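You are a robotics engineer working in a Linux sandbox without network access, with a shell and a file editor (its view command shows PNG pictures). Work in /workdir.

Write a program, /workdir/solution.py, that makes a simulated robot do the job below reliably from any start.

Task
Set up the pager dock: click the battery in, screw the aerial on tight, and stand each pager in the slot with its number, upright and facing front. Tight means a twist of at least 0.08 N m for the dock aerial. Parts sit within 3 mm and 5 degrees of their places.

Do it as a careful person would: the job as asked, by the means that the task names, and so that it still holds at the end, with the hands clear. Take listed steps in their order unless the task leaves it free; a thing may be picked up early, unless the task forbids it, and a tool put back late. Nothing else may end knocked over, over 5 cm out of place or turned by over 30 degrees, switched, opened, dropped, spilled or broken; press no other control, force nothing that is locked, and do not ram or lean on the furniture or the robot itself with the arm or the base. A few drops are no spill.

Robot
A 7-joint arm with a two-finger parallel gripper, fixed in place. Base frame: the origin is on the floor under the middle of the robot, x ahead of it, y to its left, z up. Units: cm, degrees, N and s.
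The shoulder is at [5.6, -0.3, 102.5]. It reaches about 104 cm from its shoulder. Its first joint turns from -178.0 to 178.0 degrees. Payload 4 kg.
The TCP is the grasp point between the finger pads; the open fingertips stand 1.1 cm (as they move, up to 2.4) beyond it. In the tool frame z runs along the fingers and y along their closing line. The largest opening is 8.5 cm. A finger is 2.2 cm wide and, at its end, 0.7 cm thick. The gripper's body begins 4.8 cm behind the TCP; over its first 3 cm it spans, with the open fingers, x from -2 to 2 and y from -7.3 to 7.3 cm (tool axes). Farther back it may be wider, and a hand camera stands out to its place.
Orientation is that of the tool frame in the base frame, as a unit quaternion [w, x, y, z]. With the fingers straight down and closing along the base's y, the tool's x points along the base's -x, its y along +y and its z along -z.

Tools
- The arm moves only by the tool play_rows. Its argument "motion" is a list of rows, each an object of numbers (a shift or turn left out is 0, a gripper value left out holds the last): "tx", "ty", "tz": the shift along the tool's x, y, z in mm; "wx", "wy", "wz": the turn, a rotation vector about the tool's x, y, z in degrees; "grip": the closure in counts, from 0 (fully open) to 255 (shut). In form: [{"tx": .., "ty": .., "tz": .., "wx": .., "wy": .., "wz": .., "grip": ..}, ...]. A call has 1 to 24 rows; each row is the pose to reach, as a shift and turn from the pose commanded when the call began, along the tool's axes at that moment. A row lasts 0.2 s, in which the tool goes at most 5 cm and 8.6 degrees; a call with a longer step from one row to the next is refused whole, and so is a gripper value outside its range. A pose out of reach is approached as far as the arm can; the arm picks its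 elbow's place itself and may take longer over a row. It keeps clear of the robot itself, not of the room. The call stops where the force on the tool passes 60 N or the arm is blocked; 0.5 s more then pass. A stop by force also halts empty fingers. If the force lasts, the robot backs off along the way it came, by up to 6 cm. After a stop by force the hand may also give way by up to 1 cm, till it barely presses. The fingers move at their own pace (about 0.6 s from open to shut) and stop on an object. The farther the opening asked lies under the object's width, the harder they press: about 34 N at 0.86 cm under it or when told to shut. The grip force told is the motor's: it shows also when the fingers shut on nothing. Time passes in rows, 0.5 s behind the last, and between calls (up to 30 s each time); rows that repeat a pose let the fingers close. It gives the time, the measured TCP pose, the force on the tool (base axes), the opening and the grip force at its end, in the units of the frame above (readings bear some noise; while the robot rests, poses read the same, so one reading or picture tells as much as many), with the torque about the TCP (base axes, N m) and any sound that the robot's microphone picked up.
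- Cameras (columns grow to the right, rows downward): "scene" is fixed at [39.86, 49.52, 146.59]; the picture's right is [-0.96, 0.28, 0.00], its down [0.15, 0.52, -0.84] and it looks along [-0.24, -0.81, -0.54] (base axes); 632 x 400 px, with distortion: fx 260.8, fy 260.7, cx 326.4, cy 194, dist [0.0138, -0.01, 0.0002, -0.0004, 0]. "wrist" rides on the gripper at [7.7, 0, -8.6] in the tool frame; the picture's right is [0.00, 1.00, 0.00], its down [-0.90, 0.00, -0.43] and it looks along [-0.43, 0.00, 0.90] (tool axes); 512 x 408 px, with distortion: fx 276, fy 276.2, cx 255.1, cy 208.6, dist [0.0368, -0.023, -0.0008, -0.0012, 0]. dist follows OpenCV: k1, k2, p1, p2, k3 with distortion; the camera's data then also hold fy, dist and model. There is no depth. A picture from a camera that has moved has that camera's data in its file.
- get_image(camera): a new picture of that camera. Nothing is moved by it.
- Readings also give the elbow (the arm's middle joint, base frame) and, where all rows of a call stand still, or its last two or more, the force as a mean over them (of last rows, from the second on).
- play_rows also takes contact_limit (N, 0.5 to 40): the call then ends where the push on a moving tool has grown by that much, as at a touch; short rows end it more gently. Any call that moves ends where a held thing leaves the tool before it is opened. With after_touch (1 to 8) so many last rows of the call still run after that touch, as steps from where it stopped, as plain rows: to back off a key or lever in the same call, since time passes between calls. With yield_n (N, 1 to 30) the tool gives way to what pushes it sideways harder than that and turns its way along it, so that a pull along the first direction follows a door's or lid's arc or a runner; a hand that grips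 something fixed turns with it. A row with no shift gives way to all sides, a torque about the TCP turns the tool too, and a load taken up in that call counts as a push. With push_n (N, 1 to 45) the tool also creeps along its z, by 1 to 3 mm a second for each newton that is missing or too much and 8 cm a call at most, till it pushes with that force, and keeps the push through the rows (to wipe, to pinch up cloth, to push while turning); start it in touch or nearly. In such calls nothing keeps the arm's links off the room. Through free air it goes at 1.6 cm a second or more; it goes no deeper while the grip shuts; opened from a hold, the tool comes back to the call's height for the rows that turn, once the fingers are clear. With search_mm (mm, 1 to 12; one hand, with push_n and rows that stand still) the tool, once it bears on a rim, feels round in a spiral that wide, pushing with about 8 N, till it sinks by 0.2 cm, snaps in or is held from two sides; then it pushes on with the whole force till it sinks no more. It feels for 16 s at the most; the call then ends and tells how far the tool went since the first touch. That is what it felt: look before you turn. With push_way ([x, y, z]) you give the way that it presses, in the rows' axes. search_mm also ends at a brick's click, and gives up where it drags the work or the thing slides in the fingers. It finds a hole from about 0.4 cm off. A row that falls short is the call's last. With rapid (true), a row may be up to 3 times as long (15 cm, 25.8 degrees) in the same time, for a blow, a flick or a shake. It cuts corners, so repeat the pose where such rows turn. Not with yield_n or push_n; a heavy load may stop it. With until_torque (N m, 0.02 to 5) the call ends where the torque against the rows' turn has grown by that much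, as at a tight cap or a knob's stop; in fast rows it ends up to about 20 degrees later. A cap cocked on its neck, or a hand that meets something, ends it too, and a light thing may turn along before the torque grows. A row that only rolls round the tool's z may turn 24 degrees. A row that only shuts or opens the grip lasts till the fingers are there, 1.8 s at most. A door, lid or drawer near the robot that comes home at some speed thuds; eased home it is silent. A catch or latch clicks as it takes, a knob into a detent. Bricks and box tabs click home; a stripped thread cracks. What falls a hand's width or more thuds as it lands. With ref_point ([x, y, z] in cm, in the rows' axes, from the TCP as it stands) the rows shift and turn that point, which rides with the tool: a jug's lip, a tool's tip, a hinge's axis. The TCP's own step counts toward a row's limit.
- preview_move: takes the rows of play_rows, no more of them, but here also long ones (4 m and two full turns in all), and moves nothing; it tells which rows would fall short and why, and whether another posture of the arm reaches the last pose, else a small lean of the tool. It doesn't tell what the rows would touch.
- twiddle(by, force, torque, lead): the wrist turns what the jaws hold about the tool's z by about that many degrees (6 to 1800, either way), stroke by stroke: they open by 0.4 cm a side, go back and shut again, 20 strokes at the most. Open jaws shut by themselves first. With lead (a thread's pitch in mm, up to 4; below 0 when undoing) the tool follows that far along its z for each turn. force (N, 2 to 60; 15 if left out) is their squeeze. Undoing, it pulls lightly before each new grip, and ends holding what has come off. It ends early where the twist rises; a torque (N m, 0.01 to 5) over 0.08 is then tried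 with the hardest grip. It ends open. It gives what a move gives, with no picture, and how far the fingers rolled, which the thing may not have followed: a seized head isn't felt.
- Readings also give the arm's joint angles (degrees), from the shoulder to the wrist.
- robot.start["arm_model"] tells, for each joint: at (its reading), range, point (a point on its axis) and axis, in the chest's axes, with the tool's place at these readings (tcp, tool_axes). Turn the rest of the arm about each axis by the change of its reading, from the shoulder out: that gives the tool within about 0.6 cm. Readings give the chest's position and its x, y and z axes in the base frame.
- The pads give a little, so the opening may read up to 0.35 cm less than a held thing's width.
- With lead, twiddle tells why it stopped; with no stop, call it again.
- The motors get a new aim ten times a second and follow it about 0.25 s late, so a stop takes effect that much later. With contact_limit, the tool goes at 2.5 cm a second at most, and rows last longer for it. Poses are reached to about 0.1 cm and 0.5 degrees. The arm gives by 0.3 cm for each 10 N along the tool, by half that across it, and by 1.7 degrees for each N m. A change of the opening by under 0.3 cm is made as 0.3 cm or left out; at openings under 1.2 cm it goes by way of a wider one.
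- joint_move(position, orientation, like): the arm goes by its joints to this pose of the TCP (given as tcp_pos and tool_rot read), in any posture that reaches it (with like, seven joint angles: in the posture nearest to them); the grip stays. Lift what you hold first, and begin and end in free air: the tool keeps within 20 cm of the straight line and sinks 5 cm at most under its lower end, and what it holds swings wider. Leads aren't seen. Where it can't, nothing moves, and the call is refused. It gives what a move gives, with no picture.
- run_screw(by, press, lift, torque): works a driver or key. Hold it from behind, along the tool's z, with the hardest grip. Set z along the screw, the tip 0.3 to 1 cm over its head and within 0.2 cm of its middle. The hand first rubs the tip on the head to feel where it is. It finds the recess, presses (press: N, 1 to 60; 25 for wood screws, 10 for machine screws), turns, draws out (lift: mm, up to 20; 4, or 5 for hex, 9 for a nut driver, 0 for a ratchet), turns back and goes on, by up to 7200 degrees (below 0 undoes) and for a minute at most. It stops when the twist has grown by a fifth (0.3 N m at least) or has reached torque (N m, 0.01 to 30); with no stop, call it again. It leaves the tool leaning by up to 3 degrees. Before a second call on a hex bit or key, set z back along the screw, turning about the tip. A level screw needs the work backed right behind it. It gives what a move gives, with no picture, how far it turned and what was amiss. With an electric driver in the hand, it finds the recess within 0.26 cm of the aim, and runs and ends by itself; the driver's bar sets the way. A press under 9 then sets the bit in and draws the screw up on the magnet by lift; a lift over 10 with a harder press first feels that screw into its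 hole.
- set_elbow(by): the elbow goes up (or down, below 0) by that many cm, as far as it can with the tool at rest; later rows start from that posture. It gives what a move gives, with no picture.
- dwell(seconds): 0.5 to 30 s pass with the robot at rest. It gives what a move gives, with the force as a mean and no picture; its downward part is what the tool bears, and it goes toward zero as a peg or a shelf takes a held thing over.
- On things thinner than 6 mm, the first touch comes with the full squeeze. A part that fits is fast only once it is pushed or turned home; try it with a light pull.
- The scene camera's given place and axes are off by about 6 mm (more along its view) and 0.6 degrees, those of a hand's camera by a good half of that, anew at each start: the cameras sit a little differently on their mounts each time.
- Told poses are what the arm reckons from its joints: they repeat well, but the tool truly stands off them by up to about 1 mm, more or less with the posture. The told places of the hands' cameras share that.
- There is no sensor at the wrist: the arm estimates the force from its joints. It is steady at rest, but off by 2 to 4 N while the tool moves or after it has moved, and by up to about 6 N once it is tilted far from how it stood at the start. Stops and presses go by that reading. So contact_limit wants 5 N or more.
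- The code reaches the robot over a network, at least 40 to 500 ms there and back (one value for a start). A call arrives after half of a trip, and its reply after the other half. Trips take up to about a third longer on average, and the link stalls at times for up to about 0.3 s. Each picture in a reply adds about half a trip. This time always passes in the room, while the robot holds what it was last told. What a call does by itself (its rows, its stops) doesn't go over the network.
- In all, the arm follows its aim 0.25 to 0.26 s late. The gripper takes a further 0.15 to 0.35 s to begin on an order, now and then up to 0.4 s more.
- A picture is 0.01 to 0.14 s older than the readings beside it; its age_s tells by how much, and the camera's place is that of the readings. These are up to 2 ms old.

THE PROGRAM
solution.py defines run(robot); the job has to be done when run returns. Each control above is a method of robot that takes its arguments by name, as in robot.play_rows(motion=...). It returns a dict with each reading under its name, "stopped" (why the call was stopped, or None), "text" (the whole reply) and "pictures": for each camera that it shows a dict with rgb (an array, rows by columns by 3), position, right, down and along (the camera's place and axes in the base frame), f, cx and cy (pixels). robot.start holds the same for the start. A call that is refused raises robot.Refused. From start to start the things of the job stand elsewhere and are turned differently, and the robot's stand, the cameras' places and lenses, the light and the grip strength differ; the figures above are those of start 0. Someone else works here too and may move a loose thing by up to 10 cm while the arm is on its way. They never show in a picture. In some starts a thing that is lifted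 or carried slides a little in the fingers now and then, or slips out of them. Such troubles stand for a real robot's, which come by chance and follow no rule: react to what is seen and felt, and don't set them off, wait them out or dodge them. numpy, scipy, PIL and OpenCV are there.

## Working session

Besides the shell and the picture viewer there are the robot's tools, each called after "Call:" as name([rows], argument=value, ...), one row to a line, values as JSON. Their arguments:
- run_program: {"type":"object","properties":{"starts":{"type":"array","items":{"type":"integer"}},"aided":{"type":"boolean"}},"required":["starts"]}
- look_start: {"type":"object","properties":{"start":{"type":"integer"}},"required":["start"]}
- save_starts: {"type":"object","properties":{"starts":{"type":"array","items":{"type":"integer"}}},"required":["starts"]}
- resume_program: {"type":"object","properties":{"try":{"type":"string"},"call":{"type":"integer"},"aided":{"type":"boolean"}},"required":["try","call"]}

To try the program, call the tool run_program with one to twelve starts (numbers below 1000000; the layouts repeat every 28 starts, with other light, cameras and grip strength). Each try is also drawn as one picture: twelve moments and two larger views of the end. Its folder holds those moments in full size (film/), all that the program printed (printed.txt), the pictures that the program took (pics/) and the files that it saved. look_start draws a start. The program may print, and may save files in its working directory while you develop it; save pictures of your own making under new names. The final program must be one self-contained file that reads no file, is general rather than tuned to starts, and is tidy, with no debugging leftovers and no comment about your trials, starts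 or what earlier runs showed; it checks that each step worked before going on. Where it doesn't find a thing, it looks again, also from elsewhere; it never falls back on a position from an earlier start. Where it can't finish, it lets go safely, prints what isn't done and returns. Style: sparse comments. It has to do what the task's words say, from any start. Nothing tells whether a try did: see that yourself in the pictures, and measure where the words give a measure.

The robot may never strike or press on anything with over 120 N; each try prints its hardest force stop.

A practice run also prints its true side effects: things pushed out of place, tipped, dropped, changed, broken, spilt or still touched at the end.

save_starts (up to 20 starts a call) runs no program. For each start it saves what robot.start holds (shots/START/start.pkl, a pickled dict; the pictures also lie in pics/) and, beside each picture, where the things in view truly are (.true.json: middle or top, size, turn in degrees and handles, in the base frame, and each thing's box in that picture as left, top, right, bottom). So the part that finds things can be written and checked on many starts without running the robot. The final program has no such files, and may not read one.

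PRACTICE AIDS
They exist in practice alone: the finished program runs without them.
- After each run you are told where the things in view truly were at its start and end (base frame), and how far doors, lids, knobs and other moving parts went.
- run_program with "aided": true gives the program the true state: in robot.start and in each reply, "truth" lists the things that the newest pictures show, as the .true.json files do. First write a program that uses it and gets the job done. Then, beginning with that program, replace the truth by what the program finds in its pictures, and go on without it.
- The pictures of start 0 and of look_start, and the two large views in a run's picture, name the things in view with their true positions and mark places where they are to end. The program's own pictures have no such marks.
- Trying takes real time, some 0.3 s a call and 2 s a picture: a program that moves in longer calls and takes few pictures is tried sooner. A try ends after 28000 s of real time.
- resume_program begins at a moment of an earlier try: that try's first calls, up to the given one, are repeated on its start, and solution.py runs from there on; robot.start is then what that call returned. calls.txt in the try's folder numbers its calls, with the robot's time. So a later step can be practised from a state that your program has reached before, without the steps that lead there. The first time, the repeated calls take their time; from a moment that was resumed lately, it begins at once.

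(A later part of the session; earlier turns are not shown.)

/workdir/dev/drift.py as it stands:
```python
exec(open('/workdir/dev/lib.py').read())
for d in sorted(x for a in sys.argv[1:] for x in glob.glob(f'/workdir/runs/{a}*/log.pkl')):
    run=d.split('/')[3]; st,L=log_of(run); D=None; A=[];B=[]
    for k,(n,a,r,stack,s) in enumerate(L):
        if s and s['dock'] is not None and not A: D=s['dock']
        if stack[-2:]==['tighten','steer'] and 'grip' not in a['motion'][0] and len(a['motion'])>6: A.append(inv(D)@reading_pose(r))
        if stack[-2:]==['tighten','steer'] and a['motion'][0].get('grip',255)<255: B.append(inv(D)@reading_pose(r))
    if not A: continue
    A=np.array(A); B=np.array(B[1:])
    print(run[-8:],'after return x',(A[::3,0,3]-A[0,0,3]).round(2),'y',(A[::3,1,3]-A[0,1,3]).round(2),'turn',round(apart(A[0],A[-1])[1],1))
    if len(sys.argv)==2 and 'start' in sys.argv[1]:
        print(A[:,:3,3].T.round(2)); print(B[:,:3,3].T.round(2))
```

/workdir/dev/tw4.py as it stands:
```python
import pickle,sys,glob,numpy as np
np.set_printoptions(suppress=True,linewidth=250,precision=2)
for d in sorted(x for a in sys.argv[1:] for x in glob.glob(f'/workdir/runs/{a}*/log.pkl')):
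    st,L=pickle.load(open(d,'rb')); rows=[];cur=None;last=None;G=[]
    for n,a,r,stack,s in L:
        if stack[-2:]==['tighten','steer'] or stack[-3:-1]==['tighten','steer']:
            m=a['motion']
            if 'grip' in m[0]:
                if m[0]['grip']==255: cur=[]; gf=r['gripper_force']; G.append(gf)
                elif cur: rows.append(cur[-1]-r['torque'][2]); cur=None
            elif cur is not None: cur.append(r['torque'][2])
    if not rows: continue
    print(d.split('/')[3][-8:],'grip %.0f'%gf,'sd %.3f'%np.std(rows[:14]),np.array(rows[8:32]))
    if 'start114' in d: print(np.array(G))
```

```bash
cd /workdir; for d in runs/031*; do echo $d; grep -h "twists\|unwind\|move aerial" $d/log.txt | cut -c1-300; done; python dev/drift.py 031; sed -i "s/stack\[-2:\]==\['tighten','steer'\] or stack\[-3:-1\]==\['tighten','steer'\]/'tighten' in stack and stack[-1]=='steer'/" dev/tw4.py; python dev/tw4.py 031 028 | cut -c1-220
```

```text
runs/031_start300
71 move aerial True [[0.1, -0.2, -1.0], [-0.2, 0.3, 2.9]]
231 twists [ 0.09  0.26  0.12  0.17 -0.01  0.21] [-0.05  0.04  0.04  0.06  0.04  0.07  0.16  0.01 -0.03  0.06  0.04 -0.   -0.05  0.13  0.01  0.14  0.24  0.11]
runs/031_start305
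58 move aerial True [[0.1, -0.2, -1.0], [-0.2, 0.3, 2.9]]
219 twists [ 0.05  0.01 -0.01 -0.01  0.05 -0.05] [-0.01 -0.   -0.01 -0.01 -0.04  0.03  0.07  0.    0.08  0.05 -0.03  0.04  0.05  0.02 -0.04  0.17  0.35  0.26]
runs/031_start311
54 move aerial True [[0.4, -0.3, -0.9], [-0.6, 0.3, 3.0]]
214 twists [-0.16 -0.16 -0.04 -0.07 -0.15 -0.18] [ 0.01 -0.03  0.11  0.01  0.09  0.01 -0.01 -0.05 -0.03  0.08 -0.09  0.13  0.03  0.09  0.02  0.05  0.3   0.22]
runs/031_start328
70 move aerial True [[0.1, -0.2, -1.0], [-0.2, 0.3, 2.9]]
443 twists [-0.1  -0.06 -0.09  0.01  0.   -0.08] [-0.    0.09  0.01  0.13  0.1   0.05  0.19  0.06  0.09  0.11  0.09  0.02  0.04  0.05  0.1   0.16  0.09  0.19]
runs/031_start329
61 move aerial True [[0.4, -0.3, -0.9], [-0.6, 0.3, 3.0]]
220 twists [0.11 0.08 0.09 0.06 0.1  0.13] [ 0.03  0.03  0.06 -0.01  0.09  0.02 -0.01 -0.08 -0.02  0.03 -0.03 -0.08  0.11 -0.06 -0.01  0.17  0.32  0.25]
runs/031_start344
58 move aerial True [[0.3, -0.0, -1.0], [-0.3, 0.0, 2.9]]
219 twists [-0.19 -0.12 -0.19 -0.03 -0.15 -0.05] [-0.   -0.01  0.01  0.07  0.03  0.11  0.09 -0.02  0.16  0.11  0.03  0.06  0.06  0.08 -0.04  0.24  0.32  0.28]
runs/031_start345
61 move aerial True [[0.0, -0.3, -1.0], [0.0, 0.3, 2.9]]
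220 twists [-0.07 -0.12 -0.07 -0.02 -0.08 -0.11] [ 0.05  0.13  0.03  0.04  0.1   0.1   0.09  0.01  0.1  -0.02  0.    0.02  0.13  0.09  0.15  0.09  0.3   0.25]
runs/031_start348
57 move aerial True [[0.0, 0.0, -1.0], [0.0, 0.0, 2.7]]
216 twists [-0.12 -0.02 -0.03 -0.13 -0.03  0.01] [-0.16 -0.06  0.01  0.    0.01 -0.05 -0.01 -0.02 -0.02 -0.04 -0.09 -0.05  0.04 -0.02  0.06 -0.01  0.18  0.28]
runs/031_start356
82 move aerial True [[0.2, 0.1, -1.0], [-0.3, -0.2, 2.9]]
254 twists [-0.03  0.03  0.02 -0.04 -0.04  0.02] [ 0.01  0.03 -0.08  0.01  0.01  0.02  0.04  0.05  0.07  0.02  0.08  0.01  0.02 -0.06  0.02  0.09  0.05  0.08  0.12  0.17]
runs/031_start358
53 move aerial True [[0.1, -0.2, -1.0], [-0.2, 0.3, 2.9]]
211 twists [ 0.02 -0.02 -0.03 -0.01  0.11  0.03] [ 0.06  0.05  0.09  0.06  0.03  0.08  0.12  0.12 -0.02  0.04  0.02  0.01  0.01  0.05  0.12  0.05  0.24  0.18]
runs/031_start366
54 move aerial True [[0.2, -0.4, -0.9], [-0.3, 0.6, 3.0]]
212 twists [0.04 0.2  0.17 0.12 0.17 0.09] [-0.01  0.03  0.07 -0.02 -0.03  0.07 -0.   -0.09  0.04 -0.04  0.12  0.12 -0.02  0.04  0.04  0.1   0.24  0.21]
runs/031_start394
55 move aerial True [[0.2, -0.4, -0.9], [-0.3, 0.6, 3.0]]
215 twists [0.03 0.02 0.02 0.11 0.06 0.12] [ 0.05  0.03 -0.06 -0.    0.07  0.02  0.17  0.21  0.07  0.1   0.01  0.15  0.1   0.14  0.08  0.11  0.33  0.18]
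start300 after return x [ 0.    0.15  0.06 -0.08  0.03  0.06  0.06  0.04] y [ 0.    0.01 -0.06 -0.01 -0.04 -0.04 -0.09  0.02] turn 0.3
start305 after return x [ 0.    0.01 -0.05  0.   -0.06 -0.04 -0.06 -0.01] y [ 0.    0.01  0.02  0.03  0.02  0.03  0.02 -0.01] turn 0.6
start311 after return x [ 0.    0.01 -0.02 -0.06 -0.04 -0.01 -0.01 -0.04] y [ 0.   -0.01  0.04  0.   -0.03  0.02 -0.03 -0.02] turn 0.5
start328 after return x [ 0.   -0.06 -0.08  0.01 -0.11 -0.13 -0.04 -0.02 -0.06 -0.05 -0.02 -0.04
 -0.16 -0.17 -0.11 -0.09 -0.18 -0.12 -0.19] y [ 0.   -0.11 -0.04 -0.02 -0.03 -0.02 -0.01 -0.05 -0.06 -0.02  0.02  0.04
 -0.13 -0.06 -0.06 -0.08 -0.11 -0.16 -0.06] turn 30.3
start329 after return x [ 0.    0.08  0.05  0.09  0.08 -0.04  0.09  0.01] y [ 0.    0.02  0.05 -0.02 -0.07 -0.09 -0.05 -0.04] turn 0.2
start344 after return x [ 0.   -0.09 -0.04 -0.1  -0.09 -0.11 -0.12 -0.1 ] y [ 0.    0.05  0.    0.01 -0.05  0.03 -0.09  0.02] turn 0.4
start345 after return x [ 0.    0.04  0.   -0.12  0.02 -0.04 -0.06  0.04] y [ 0.    0.   -0.03 -0.05 -0.07 -0.02 -0.08 -0.03] turn 0.3
start348 after return x [ 0.    0.05 -0.05  0.07  0.05  0.07  0.05  0.07] y [ 0.    0.09 -0.04  0.06  0.06  0.07  0.06  0.06] turn 0.2
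start356 after return x [ 0.   -0.01 -0.02 -0.06  0.18  0.01  0.01 -0.01  0.08] y [ 0.    0.05 -0.02 -0.05 -0.06 -0.01 -0.06 -0.11 -0.01] turn 0.2
start358 after return x [ 0.   -0.02 -0.05  0.01 -0.01 -0.   -0.04 -0.07] y [ 0.   -0.06 -0.03 -0.07 -0.08 -0.13 -0.07 -0.1 ] turn 0.4
start366 after return x [ 0.    0.14  0.07 -0.02  0.02  0.03  0.03 -0.04] y [ 0.   -0.04 -0.05 -0.04  0.01 -0.04 -0.02 -0.03] turn 0.3
start394 after return x [ 0.    0.   -0.   -0.   -0.07  0.11 -0.04 -0.04] y [ 0.    0.08 -0.01 -0.07 -0.09  0.01 -0.07 -0.08] turn 0.4
start300 grip 41 sd 0.108 [-0.11  0.05  0.06 -0.01  0.02  0.05 -0.12  0.    0.44  0.21]
start301 grip 38 sd 0.082 [ 0.   -0.04 -0.06 -0.05 -0.04 -0.01  0.06  0.49  0.32  0.16]
start302 grip 26 sd 0.111 [ 0.06  0.17  0.15 -0.03 -0.06  0.16 -0.09  0.31  0.08  0.23  0.14  0.3 ]
start310 grip 33 sd 0.039 [-0.03 -0.01 -0.02  0.04  0.03 -0.06 -0.08  0.06  0.22  0.2 ]
start318 grip 45 sd 0.026 [ 0.    0.   -0.02  0.01 -0.01 -0.01 -0.02  0.3   0.31  0.38]
start319 grip 41 sd 0.026 [ 0.    0.   -0.02  0.05  0.05  0.04 -0.03  0.33  0.28  0.31]
start320 grip 30 sd 0.079 [ 0.01  0.05 -0.01 -0.02  0.01 -0.02 -0.01  0.46  0.31  0.32]
start321 grip 35 sd 0.043 [ 0.    0.03  0.01  0.03  0.01  0.03 -0.01  0.28  0.32  0.18]
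start322 grip 36 sd 0.058 [ 0.09 -0.06  0.08 -0.01 -0.01  0.04  0.03  0.09  0.27  0.1 ]
start323 grip 40 sd 0.098 [-0.21  0.14 -0.11 -0.12  0.11  0.1   0.11  0.37  0.05  0.11]
start338 grip 36 sd 0.104 [ 0.23  0.15  0.04  0.04  0.01 -0.11  0.02  0.03  0.09  0.13  0.15  0.17]
start346 grip 32 sd 0.061 [ 0.09  0.08  0.04  0.05  0.14 -0.03  0.03  0.45  0.36  0.28]
start300 grip 42 sd 0.099 [0.09 0.   0.03 0.2  0.21 0.   0.14 0.16 0.18 0.3 ]
start305 grip 44 sd 0.092 [ 0.16  0.02  0.05  0.07  0.19 -0.19  0.11  0.07  0.25  0.26]
start311 grip 43 sd 0.108 [ 0.01  0.11 -0.03  0.25  0.08  0.15  0.07  0.26  0.38  0.23]
start328 grip 34 sd 0.075 [ 0.12 -0.05  0.18 -0.02  0.03  0.04  0.    0.21  0.11  0.16  0.23  0.04  0.11  0.02  0.06 -0.02  0.11  0.18 -0.01  0.07  0.21 -0.03  0.12 -0.14]
start329 grip 35 sd 0.129 [ 0.04 -0.09 -0.06 -0.14  0.23  0.03  0.03  0.51  0.44  0.28]
start344 grip 34 sd 0.069 [0.07 0.02 0.09 0.09 0.04 0.03 0.02 0.31 0.34 0.28]
start345 grip 42 sd 0.076 [ 0.01 -0.02 -0.05 -0.02 -0.04  0.01  0.22  0.18  0.22  0.08]
start348 grip 25 sd 0.108 [-0.02 -0.25 -0.12  0.14  0.02  0.   -0.02  0.19  0.39  0.14]
start356 grip 34 sd 0.035 [ 0.04  0.03  0.1   0.01 -0.01  0.03  0.01  0.06  0.14  0.11  0.09  0.16]
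start358 grip 42 sd 0.072 [ 0.    0.03 -0.03 -0.17  0.1   0.08  0.19  0.08  0.31  0.18]
start366 grip 34 sd 0.128 [ 0.06 -0.17  0.08  0.27 -0.13 -0.02  0.12  0.14  0.17  0.14]
start394 grip 38 sd 0.094 [-0.07 -0.03 -0.07 -0.09 -0.08  0.01  0.03  0.2   0.2   0.22]
```

```bash
cd /workdir && cat dev/mk.sh && diff -r src dev/src_031 && echo same && dev/mk.sh && wc solution.py && grep -n "log(" solution.py | head; grep -nE "open\(|pickle|np\.load|imread|imwrite|truth|import " solution.py; python3 -m py_compile solution.py && echo ok
```

```text
#!/bin/sh
cd /workdir
if [ $# -eq 0 ]; then cat src/[a-z]_*.py | grep -v '^ *log(' > solution.py; else cat src/[a-z]_*.py "$@" > solution.py; fi
python -m py_compile solution.py && rm -rf __pycache__
same
  2000  12847 100342 solution.py
944:            c = np.log(view.sample(cv2.blur(view.colour, (3, 3)), view.project(X)) + 0.02)
2:import contextlib
3:import copy
4:import functools
5:import itertools
6:from collections import namedtuple
8:import cv2
9:import numpy as np
10:from scipy import ndimage
11:from scipy.optimize import linear_sum_assignment
12:from scipy.spatial import cKDTree
13:from scipy.spatial.transform import Rotation
ok
```

```bash
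cd /workdir && rm -rf __pycache__; sed -n 1,520p solution.py
```

```text
"""Sets up the pager dock: battery, aerial, then the eight pagers. Units: cm, degrees, N."""
import contextlib
import copy
import functools
import itertools
from collections import namedtuple

import cv2
import numpy as np
from scipy import ndimage
from scipy.optimize import linear_sum_assignment
from scipy.spatial import cKDTree
from scipy.spatial.transform import Rotation

UP = np.array([0.0, 0.0, 1.0])


class Trouble(Exception):
    """A step didn't work."""


class Cramped(Trouble):
    """The fingers don't fit round a part where it lies."""


# ---------------------------------------------------------------- poses

def pose(R=np.eye(3), p=(0, 0, 0)):
    T = np.eye(4)
    T[:3, :3], T[:3, 3] = R, p
    return T


def shift(x=0.0, y=0.0, z=0.0):
    return pose(p=(x, y, z))


def turn(x=0.0, y=0.0, z=0.0):
    return pose(Rotation.from_rotvec([x, y, z], degrees=True).as_matrix())


def nudge(v):
    """The pose of a shift (cm) and a rotation vector (degrees), or the poses of rows of these."""
    v = np.asarray(v, float)
    T = np.zeros(v.shape[:-1] + (4, 4))
    T[..., :3, :3] = Rotation.from_rotvec(v[..., 3:6].reshape(-1, 3), degrees=True).as_matrix().reshape(v.shape[:-1] + (3, 3))
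    T[..., :3, 3], T[..., 3, 3] = v[..., :3], 1
    return T


def offset(A, B):
    """The shift and rotation vector that take A to B, in A's axes."""
    D = inv(A) @ B
    return np.r_[D[:3, 3], Rotation.from_matrix(D[:3, :3]).as_rotvec(degrees=True)]


def apart(A, B):
    v = offset(A, B)
    return np.linalg.norm(v[:3]), np.linalg.norm(v[3:])


def within(A, B, cm, degrees):
    return np.less(apart(A, B), (cm, degrees)).all()


def inv(T):
    return np.linalg.inv(T)


def apply(T, X):
    return np.asarray(X, float) @ np.swapaxes(T[..., :3, :3], -1, -2) + (T[:3, 3] if T.ndim == 2 else T[..., None, :3, 3])


def raised(T, h):
    return shift(z=h) @ T


def heading(v):
    return np.degrees(np.arctan2(v[1], v[0]))


def wrap(a):
    return (a + 180) % 360 - 180


def unit(v):
    return v / np.maximum(np.linalg.norm(v, axis=-1, keepdims=True), 1e-9)


def box(x, y, z):
    """A box from its three ranges, as its pose and half sizes."""
    r = np.array([x, y, z], float)
    return shift(*r.mean(1)), np.abs(r[:, 1] - r[:, 0]) / 2


def placed(T, boxes):
    return [(T @ B, h) for B, h in boxes]


def skin(boxes, step):
    """Points on the faces of boxes."""
    out = []
    for B, h in boxes:
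        g = np.stack(np.meshgrid(*[np.linspace(-a, a, int(np.ceil(2 * a / step)) + 1) for a in h]), -1).reshape(-1, 3)
        out.append(apply(B, g[(np.abs(g) > h - 1e-6).any(1)]))
    return np.concatenate(out)


def panels(boxes, step):
    """Rows of a point on the faces of boxes and its normal, whose length is the area that it stands for."""
    rows = []
    for (B, h), axis, side in itertools.product(boxes, range(3), (-1, 1)):
        counts = np.where(np.arange(3) == axis, 1, np.ceil(2 * h / step)).astype(int)
        X = np.stack(np.meshgrid(*[(np.arange(n) + 0.5) * 2 * a / n - a for a, n in zip(h, counts)]), -1).reshape(-1, 3)
        X[:, axis] = side * h[axis]
        rows.append(np.c_[apply(B, X), np.tile(side * B[:3, axis] * 4 * h.prod() / h[axis] / len(X), (len(X), 1))])
    return np.concatenate(rows)


def box_distance(X, boxes):
    d = np.full(X.shape[:-1], np.inf)
    for B, h in boxes:
        e = np.abs((X - B[:3, 3]) @ B[:3, :3]) - h
        d = np.minimum(d, np.sqrt((np.maximum(e, 0) ** 2).sum(-1)) + np.minimum(e.max(-1), 0))
    return d


def hidden(eye, X, boxes):
    """Which points lie behind any of the boxes, seen from the eye."""
    out = np.zeros(len(X), bool)
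    for B, h in boxes:
        o = (eye - B[:3, 3]) @ B[:3, :3]
        d = (X - eye) @ B[:3, :3]
        d = np.where(np.abs(d) < 1e-9, 1e-9, d)
        a, b = (-h - o) / d, (h - o) / d
        near, far = np.minimum(a, b).max(1), np.maximum(a, b).min(1)
        out |= (near < far) & (far > 0) & (near < 1)
    return out


# ---------------------------------------------------------------- the arm and its hand

FULL_OPEN = 8.5
LENS = (7.7, 0, -8.6)
GIVE = 0.015  # cm per N, across the tool
HAND_DOWN = pose([[0, 1, 0], [1, 0, 0], [0, 0, -1]])  # fingers down, closing along x, camera towards +y
HAND_BODY = [box((-2, 2), (-4.3, 4.3), (-8, -4.8)), box((-3.8, 3.8), (-4.3, 4.3), (-16, -8)),
             box((3.8, 10.2), (-2.3, 2.3), (-12.6, -10)), box((6.4, 9.4), (-2.3, 2.3), (-10, -8.1)),
             box((-5.5, -3.8), (-2, 2), (-12.4, -8.3)), box((3.8, 8.2), (-4.8, 4.8), (-18, -14.5))]


def tip_reach(width):
    """How far the fingertips stand beyond the TCP."""
    return 1.1 + 0.93 * (np.sqrt(5.715 ** 2 - (width / 2 - 0.5) ** 2) - 4.31)


def finger_boxes(width):
    w, t = width / 2, tip_reach(width)
    return [box((-1.1, 1.1), (s * w, s * (w + thick)), (t - a, t - b))
            for s in (-1, 1) for thick, a, b in ((0.75, 0.8, 0), (1.4, 4.2, 0.8))]


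def knuckle_boxes(width):
    w, t = width / 2, tip_reach(width)
    return [b for s in (-1, 1) for b in (box((-2, 2), (s * max(w - 1, 0.85), s * (w + 3.1)), (-4.8, t - 4.2)),
                                         box((-1.7, 1.7), (s * 4.3, s * max(w + 3.1, 6.6)), (-9.5, -4.8)))]


class Kinematics:
    SWIVELS = np.array([0, 12, -12, 25, -25, 40, -40, 60, -60])

    def __init__(self, start):
        model, C = start["arm_model"], np.array(start["chest axes"]).T
        self.zero = np.array(model["at"])
        self.low, self.high = np.array(model["range"]).T
        self.points = np.array(model["point"]) @ C.T + start["chest position"]
        self.axes = unit(np.array(model["axis"]) @ C.T)
        self.tool = pose(Rotation.from_matrix(C @ np.array(model["tool_axes"]).T).as_matrix(),
                         C @ model["tcp"] + start["chest position"])
        self.shoulder = self.points[1]
        self.wrist = apply(inv(self.tool), self.points[5]) * UP

    def forward(self, q):
        """Tool poses, joint places and joint axes for rows of joint angles."""
        q = np.atleast_2d(q)
        R, t = np.tile(np.eye(3), (len(q), 1, 1)), np.zeros((len(q), 3))
        P, A = np.empty((2, len(q), 7, 3))
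        for i, a in enumerate(np.radians(q - self.zero).T):
            P[:, i], A[:, i] = R @ self.points[i] + t, R @ self.axes[i]
            K = np.cross(np.eye(3), self.axes[i])
            R = R @ (np.eye(3) + np.sin(a)[:, None, None] * K + (1 - np.cos(a))[:, None, None] * (K @ K))
            t = P[:, i] - R @ self.points[i]
        T = np.tile(np.eye(4), (len(q), 1, 1))
        T[:, :3, :3], T[:, :3, 3] = R, t
        return T @ self.tool, P, A

    def postures(self, T):
        """Elbow-up joint angles for each pose, and how awkward each is (inf: out of reach)."""
        T = np.repeat(np.reshape(T, (-1, 4, 4)), len(self.SWIVELS), 0)
        goal = T[:, :3, :3] @ self.wrist + T[:, :3, 3]
        q = np.zeros((len(T), 7))
        q[:, 0], q[:, 1], q[:, 3] = heading((goal - self.points[0]).T), 15, 90
        q[:, 2] = np.resize(self.SWIVELS, len(T))
        free = [0, 1, 3]
        for _ in range(10):
            T0, P, A = self.forward(q)
            miss = goal - P[:, 5]
            J = np.cross(A[:, free], P[:, 5:6] - P[:, free])
            step = np.linalg.solve(J @ J.transpose(0, 2, 1) + 2 * np.eye(3), J @ miss[..., None])[..., 0]
            q[:, free] += np.clip(np.degrees(step), -25, 25)
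            q[:, 3] = np.clip(q[:, 3], 5, 170)
        T0, P, A = self.forward(q)
        B = np.stack([np.cross(A[:, 5], A[:, 4]), A[:, 5], A[:, 4]], -1)
        M = B.transpose(0, 2, 1) @ T[:, :3, :3] @ T0[:, :3, :3].transpose(0, 2, 1) @ B
        q[:, 4:] = np.degrees([np.arctan2(M[:, 1, 2], M[:, 0, 2]), np.arccos(np.clip(M[:, 2, 2], -1, 1)),
                               np.arctan2(M[:, 2, 1], -M[:, 2, 0])]).T
        q = wrap(np.stack([q, q * [1, 1, 1, 1, 1, -1, 1] + [0, 0, 0, 0, 180, 0, 180]], 1))
        room = np.minimum(q - self.low, self.high - q)
        cost = (np.abs(q[..., 2]) / 60 + np.abs(q[..., 4]) / 150 + np.maximum(0, 1 - np.abs(q[..., 5]) / 22) * 2
                + (np.maximum(0, 1 - room / [20, 20, 20, 12, 30, 15, 25]) ** 2).sum(-1) * 3
                + np.maximum(0, 1 - q[..., 3] / 35) * 3)
        cost[(room.min(-1) < 3) | (np.linalg.norm(goal - P[:, 5], axis=1) > 0.2)[:, None]] = np.inf
        q = q.reshape(-1, 2 * len(self.SWIVELS), 7)
        return q, cost.reshape(q.shape[:2]) + np.interp(self.bend(q), (6, 10, 18), (9, 2, 0))[:, None]

    @staticmethod
    def bend(postures):
        """How far each pose is from straightening the shoulder and the wrist at once, where the arm lurches."""
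        return np.hypot(postures[:, 0, 1], postures[:, 0, 5])

    def near(self, T, q):
        """The joint angles nearest to q that put the tool at T."""
        for _ in range(20):
            (now,), (P,), (A,) = self.forward(q)
            v = offset(now, T)
            miss = np.r_[now[:3, :3] @ v[:3], 20 * now[:3, :3] @ np.radians(v[3:])]
            J = np.c_[np.cross(A, now[:3, 3] - P), 20 * A].T
            q = q + np.clip(np.degrees(J.T @ np.linalg.solve(J @ J.T + np.eye(6), miss)), -10, 10)
        return q

    def links(self, q):
        """Tool poses, and points along the middle of the arm's links."""
        T, P, _ = self.forward(q)
        flange = T[:, :3, 3] - 17 * T[:, :3, 2]
        spans = ((P[:, 1], P[:, 3], 8), (P[:, 3], P[:, 5], 8), (P[:, 5], flange, 5))
        return T, np.concatenate([np.linspace(a, b, n, axis=1) for a, b, n in spans], 1)


# ---------------------------------------------------------------- pictures and edge fitting

GREY, RED, BLUE, YELLOW = range(4)
CHANNELS = np.array([[0.3, 0.5, 0.2], [1, -1, 0], [-1, 0, 1], [0.5, 0.5, -1]], np.float32)


class View:
    """A picture with its camera's pose, and the boxes (the hand) that stand in its way."""

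    def __init__(self, picture, mount=np.eye(4), blockers=(), tool=None):
        self.rgb = np.asarray(picture["rgb"])[..., :3]
        self.told = pose(np.array([picture["right"], picture["down"], picture["along"]]).T, picture["position"])
        self.cam, self.blockers, self.tool = self.told @ mount, list(blockers), tool
        self.K = np.array([[picture["f"], 0, picture["cx"]], [0, picture.get("fy", picture["f"]), picture["cy"]], [0, 0, 1]])
        self.dist = np.array(picture.get("dist", np.zeros(5)), float)
        level = np.percentile(self.rgb[::4, ::4, 1], 75) + 5
        self.colour = cv2.GaussianBlur(self.rgb.astype(np.float32) / np.float32(level), (0, 0), 0.6)
        self.layers, self.pagers = self.colour @ CHANNELS.T, None

    @property
    def eye(self):
        return self.cam[:3, 3]

    def unblocked(self):
        twin = copy.copy(self)
        twin.blockers = []
        return twin

    def project(self, X, cam=None):
        cam = self.cam if cam is None else cam
        Y = (X - cam[:3, 3]) @ cam[:3, :3]
        x, y = np.clip(np.moveaxis(Y[..., :2] / np.maximum(Y[..., 2:], 1e-3), -1, 0), -1.6, 1.6)
        k1, k2, p1, p2, k3 = self.dist
        r = np.minimum(x * x + y * y, 2.2)
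        g = 1 + r * (k1 + r * (k2 + r * k3))
        uv = np.stack([x * g + 2 * p1 * x * y + p2 * (r + 2 * x * x), y * g + p1 * (r + 2 * y * y) + 2 * p2 * x * y], -1)
        return np.where(Y[..., 2:] > 1, uv * np.diag(self.K)[:2] + self.K[:2, 2], -999.0)

    def rays(self, uv):
        xy = cv2.undistortPoints(np.reshape(uv, (-1, 1, 2)).astype(float), self.K, self.dist)[:, 0]
        return unit(np.c_[xy, np.ones(len(xy))] @ self.cam[:3, :3].T)

    def on_level(self, uv, z):
        d = self.rays(uv)
        return self.eye + d * (z - self.eye[2]) / np.minimum(d[:, 2:], -1e-3)

    def inside(self, uv, margin=2):
        return ((uv >= margin) & (uv <= np.array(self.rgb.shape[1::-1]) - 1 - margin)).all(-1)

    def sees(self, X, others=()):
        return self.inside(self.project(X)) & ~hidden(self.eye, X, self.blockers + list(others))

    def sample(self, image, uv):
        uv = uv.astype(np.float32)
        return cv2.remap(image, uv[..., 0], uv[..., 1], cv2.INTER_LINEAR, borderMode=cv2.BORDER_REPLICATE)

    def patch(self, T, xs, ys, image=None):
        """The picture laid flat on the x-y plane of T."""
        X = np.stack([*np.meshgrid(xs, ys), np.zeros((len(ys), len(xs)))], -1)
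        return self.sample(self.layers if image is None else image, self.project(apply(T, X)))


def outline(corners, channel, sign, step=0.3, inset=0.2):
    """Edge samples round a polygon; the channel is higher (sign 1) or lower (sign -1) within."""
    corners, rows = np.array(corners, float), []
    for a, b in zip(corners, np.roll(corners, -1, 0)):
        t, length = unit(b - a), np.linalg.norm(b - a)
        inward = corners.mean(0) - a
        inward = sign * unit(inward - t * (inward @ t))
        for s in np.linspace(inset, length - inset, max(2, int(length / step))):
            rows.append(np.r_[a + s * t, t, inward, channel])
    return np.array(rows)


def rectangle(x, y, z):
    return [(x[0], y[0], z), (x[1], y[0], z), (x[1], y[1], z), (x[0], y[1], z)]


def ring(radius, z, n, phase=0.0):
    a = np.radians(phase + np.arange(n) * 360 / n)
    return np.c_[radius * np.cos(a), radius * np.sin(a), np.full(n, z)]


class Shape:
    """Printed edges (marks), and edges (rims) that show only where the solids stand out from what is behind.

    The marks of a silhouette show only against a light ground.
    """

    def __init__(self, marks=None, rims=None, solids=(), sign=-1, silhouette=False):
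        self.marks, self.rims = [np.zeros((0, 10)) if e is None else e for e in (marks, rims)]
        self.edges, self.solids, self.sign, self.silhouette = np.r_[self.marks, self.rims], list(solids), sign, silhouette

    def visible(self, view, T, others):
        """The indices of the edge samples to be seen, with their pixels and normals towards the high side."""
        E = self.edges
        X = apply(T, E[:, :3])
        uv = view.project(X)
        along = unit(view.project(X + 0.05 * E[:, 3:6] @ T[:3, :3].T) - uv)
        normal = along[:, ::-1] * [1, -1]
        side = ((view.project(X + 0.05 * E[:, 6:9] @ T[:3, :3].T) - uv) * normal).sum(1)
        solids, dark = placed(T, self.solids), view.blockers + list(others)
        depth = 2.0 if self.silhouette else 1 - 0.12 / np.linalg.norm(X - view.eye, axis=1, keepdims=True)
        keep = view.inside(uv, 4) & ~hidden(view.eye, view.eye + depth * (X - view.eye), solids + dark)
        rim = np.flatnonzero(keep & (np.arange(len(E)) >= len(self.marks)))
        if len(rim):
            beside = uv[rim] + np.array([0.4, 2, -0.4, -2])[:, None, None] * normal[rim]
            alike = solids + (dark if self.sign < 0 else [])
            solid = hidden(view.eye, view.eye + 500 * view.rays(beside), alike).reshape(2, 2, -1).sum(1)
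            side[rim] = self.sign * np.fix((solid[0] - solid[1]) / 2)
        index = np.flatnonzero(keep & (side != 0))
        return index, uv[index], normal[index] * np.sign(side[index])[:, None]


def match_edges(view, shape, T, reach, others=()):
    """For each edge sample in view: its index, the pixel of the picture's edge, its normal and its strength."""
    index, uv, normal = shape.visible(view, T, others)
    if not len(index):
        return index, uv, normal, np.zeros(0)
    s = np.arange(-reach - 1.5, reach + 1.6, 0.5)
    rows = np.arange(len(index))
    line = uv[:, None] + s[:, None] * normal[:, None]
    profile = sum(view.sample(view.layers, line + k * (normal[:, ::-1] * [1, -1])[:, None]) for k in (-1, 0, 1)) / 3
    profile = profile[rows, :, shape.edges[index, 9].astype(int)]
    slope, s = profile[:, 4:] - profile[:, :-4], s[2:-2]
    peak = (slope[:, 1:-1] >= slope[:, :-2]) & (slope[:, 1:-1] > slope[:, 2:])
    merit = np.sqrt(np.maximum(slope[:, 1:-1], 0)) * peak * (1 - 0.5 * (s[1:-1] / reach) ** 2)
    k = merit.argmax(1) + 1
    a, b, c = slope[rows, k - 1], slope[rows, k], slope[rows, k + 1]
    at = s[k] + 0.5 * np.clip(0.5 * (c - a) / np.maximum(2 * b - a - c, 1e-6), -1, 1)
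    return index, uv + at[:, None] * normal, normal, np.where(merit.max(1) > 0, b, 0)


def fit(jobs, slack, reaches, bloom=0.0):
    """Fits parameters so that shapes meet the pictures' edges.

    A job is (view, shape, other solids, function from the parameters to the shape's and the camera's pose).
    Bloom is how far (pixels) blur may shift a shape's edges towards their dark side.
    Gives the parameters and the share of the edge samples that then agree.
    """
    shapes = list({id(job[1]): job[1] for job in jobs}.values()) if bloom else []
    n, share = len(slack), 0.0
    v, slack = np.zeros(n), np.r_[slack, [bloom] * len(shapes)]
    for reach in reaches:
        found, grain = [], []
        for view, shape, others, poses in jobs:
            T, cam = poses(v)
            index, uv, normal, strength = match_edges(view, shape, view.cam @ inv(cam) @ T, reach, others)
            found.append((view, poses, shape.edges[index, :3], uv, normal, np.clip(strength / 0.05 - 0.5, 0, 1)))
            grain.append(np.maximum(1, 22 / np.linalg.norm(apply(T, found[-1][2]) - cam[:3, 3], axis=1)))
        trust, grain = np.concatenate([f[-1] for f in found]), np.concatenate(grain)
        if trust.sum() < 8:
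            return v, 0.0

        def misses(v):
            return np.concatenate([((view.project(apply(poses(v)[0], X), poses(v)[1]) - uv) * normal).sum(1)
                                   for view, poses, X, uv, normal, _ in found])

        r = misses(v)
        J = np.stack([(misses(v + e) - r) / 0.01 for e in 0.01 * np.eye(n)]
                     + [np.repeat([job[1] is s for job in jobs], [len(f[-1]) for f in found]) for s in shapes], 1)
        step, prior = np.zeros(len(slack)), np.r_[v, np.zeros(len(shapes))] / slack ** 2
        for scale in np.geomspace(reach, max(reach / 5, 0.45), 6):
            w = trust / (1 + ((r + J @ step) / np.maximum(scale, 0.45 * grain)) ** 2) ** 2
            step = np.linalg.solve(J.T @ (J * w[:, None]) + np.diag(slack ** -2), -J.T @ (w * r) - prior)
        v = v + step[:n]
        share = float(np.mean((np.abs(r + J @ step) < grain) * trust))
    return v, share


# ---------------------------------------------------------------- the parts' shapes

PLATE_TOP, SLEEVE_TOP, BAY_TOP, STUD_TOP = 2.2, 4.4, 2.9, 3.4
THREAD = (2.95, 2.55)  # the height of the aerial's foot where the thread takes, and when it is home
PITCH, TIGHT = 0.1, 0.08  # cm, N m
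SLOTS = {n + 1: (3.6 if n >= 4 else -3.6, -7.78 + 3.4 * (n % 4)) for n in range(8)}
BAY, STUD = (-3.0, 7.54), (5.5, 7.73)
DOCK_BOXES = [box((-9, 9), (-10, 10), (0, PLATE_TOP)), box((-6.2, -1), (-8.85, 3.5), (0, SLEEVE_TOP)),
              box((1, 6.2), (-8.85, 3.5), (0, SLEEVE_TOP)), box((-6.1, 0.1), (5.4, 9.7), (0, BAY_TOP)),
              box((5.1, 5.9), (7.3, 8.1), (0, STUD_TOP))]
PAGER_BOXES = [box((-2.25, 2.25), (-4.6, 4.6), (-0.75, 0.75))]  # y towards the top end, z out of the face
BATTERY_BOXES = [box((-2.75, 2.75), (-1.75, 1.75), (-1.1, 1.1))]  # x along the lettering
AERIAL_BOXES = [box((-1.05, 1.05), (-1.05, 1.05), (0, 2)), box((-0.5, 0.5), (-0.5, 0.5), (2, 7))]
AERIAL_LYING = shift(z=1.09) @ turn(x=-97)  # on its side, the tip towards +y
LABEL = np.array(rectangle((-1.65, 1.65), (-0.27, 3.08), 0.75))
RED_BAR = np.array(rectangle((-1.83, 1.83), (3.48, 4.16), 0.75))
GRAZING = 0.22  # seen flatter than this, a pager's face mirrors what lies behind it
CAP = np.array([(-2.2, 2.2), (4.36, 4.55), (-0.68, 0.68)])
DIGITS = """
....:++... ..::+++:.. ..:+++:... ...:++++.. .:++++++.. ...:+++:.. .:++++++:. ..::+++...
...:##+... ..+####+:. .:+####+.. ...+###+.. .:#####+.. ..+####+.. .:######:. ..+####+..
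..:###+... .:##++##:. .:##++##.. ...+###+.. .:##+:::.. .:+#++##:. .:+++###:. .:##++##:.
..:+##+... .:##::##+. .:#+::##:. ..:####+.. .:##:::... .:##::++:. ....:+#+.. .:##::##:.
....+#+... .:#+::##:. ..::.+##:. ..:#++#+.. .:##+++:.. .:##:.::.. ....:##+.. .:##::##:.
....+#+... .:::::##:. ....+##+.. ..+#:+#+.. .:#####+.. .:##+++:.. ....+##:.. .:+####+..
....+#+... ....:+#+:. ....+##+.. ..+#:+#+.. .:++:+##:. .:#####+:. ...:+#+... ..+####+..
....+#+... ....:##:.. ....:+#+:. .:#+:+#+.. ..::.:##:. .:##++##:. ...:##:... .:##++##:.
....+#+... ...:##+... .:::.:##:. .:#+.+#+.. .:::.:##:. .:##::##:. ...+##:... .:##::##:.
....+#+... ..:+#+.... .+#+::##:. .+##+###:. .:#+::##:. .:##::##+. ...+#+.... .:##::##:.
....+#+:.. ..+##:.... .:#+::##:. .+######+. .:##::##:. .:##::##:. ..:##+.... .:##::##:.
....+#+... .:###+++:. .:##++#+:. .::::+##:. .:##+##+:. .:+##+##:. ..:##:.... .:######:.
....+#+... .:######:. .:+####:.. .....+#+.. ..+####:.. ..+####+.. ..+##:.... ..+####+..
....:++... .:::++++:. ..::+::... .....:+:.. ...::::... ...::::... ..:+:..... ...:++:...
"""


def standardised(a):
    a = np.ravel(a) - np.mean(a)
    return a / (np.linalg.norm(a) + 1e-6)


DIGIT_INK = np.array([standardised([".:+#".index(c) for row in DIGITS.split()[n::8] for c in row]) for n in range(8)])


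def rim(corners, channel=GREY, step=0.5):
    return outline(corners, channel, 0, step, inset=0.3)


def dock_shape():
    rims, solids = [], []
    for (x, y), a, b, wall, top in ([(c, 2.58, 1.06, 0.27, SLEEVE_TOP) for c in SLOTS.values()]
                                    + [(BAY, 3.12, 2.12, 0.31, BAY_TOP)]):
        z = (PLATE_TOP, top)
        for s in (-1, 1):
            solids += [box((x + s * a, x + s * (a - wall)), (y - b, y + b), z),
                       box((x - a, x + a), (y + s * b, y + s * (b - wall)), z)]
        rims += [rim(rectangle((x - a + w, x + a - w), (y - b + w, y + b - w), h)) for w in (0, wall) for h in z]
    return Shape(outline(ring(0.77, 2.45, 6, 30) + [*STUD, 0], YELLOW, 1), np.concatenate(rims), solids)


def block_rims(half, channel, step):
    x, y, z = half
    sides = [[(-x, s, -z), (x, s, -z), (x, s, z), (-x, s, z)] for s in (-y, y)]
    rims = np.concatenate([rim(c, channel, step) for c in sides + [rectangle((-x, x), (-y, y), s) for s in (-z, z)]])
    return np.unique(np.round(rims[:, :3], 3), axis=0, return_index=True)[1], rims


def block_shape(boxes, channel, sign, rounding, marks=None):
    index, rims = block_rims(boxes[0][1] - rounding, channel, 0.3)
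    return Shape(marks, rims[index], [(boxes[0][0], boxes[0][1] - rounding)], sign)


def finger_shape():
    rows = []
    for s in (-1, 1):
        y = s * (FULL_OPEN / 2 + 0.043)
        rows += [(-1.1, y, z, 0, 0, 1, -1, 0, 0, GREY) for z in np.linspace(-2.4, 0.5, 20)]
        rows += [(x, y, 1.16, 1, 0, 0, 0, 0, 1, GREY) for x in np.linspace(-0.5, 0.5, 10)]
        rows += [(0.865, y + s * k, 1.16, 0, 1, 0, 0, 0, 1, GREY) for k in np.linspace(0.2, 0.55, 6)]
    return Shape(np.array(rows))


def aerial_shape(view, T):
    """The aerial's outline as this view sees it."""
    eye = apply(inv(T), view.eye)
    facing, rows = heading(eye), []

    def add(r, z, angle, limb):
        out = np.array([np.cos(np.radians(angle)), np.sin(np.radians(angle)), 0])
        rows.append(np.r_[r * out + z * UP, UP if limb else np.cross(UP, out), out, GREY])

    for r, z in [(1.08, z) for z in np.arange(0.2, 1.5, 0.2)] + [(0.635 - 0.027 * z, z) for z in np.arange(2.3, 6.7, 0.2)]:
        for s in (-1, 1):
            add(r, z, facing + s * np.degrees(np.arccos(min(r / np.hypot(*eye[:2]), 1))), True)
    for z, a in itertools.product((0, 2), np.linspace(-72, 72, 13)):
        add(1.07 - 0.03 * z, z, facing + a + 180 * ((eye[2] > z) == (z > 0)), False)
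    sight = unit(eye - 6.6 * UP)
    across = unit(np.cross(UP, sight))
    for a in np.radians(np.linspace(20, 160, 7)):
        out = np.cos(a) * across + np.sin(a) * np.cross(sight, across)
        rows.append(np.r_[6.6 * UP + 0.47 * out, np.cross(sight, out), out, GREY])
    E = np.array(rows)
```

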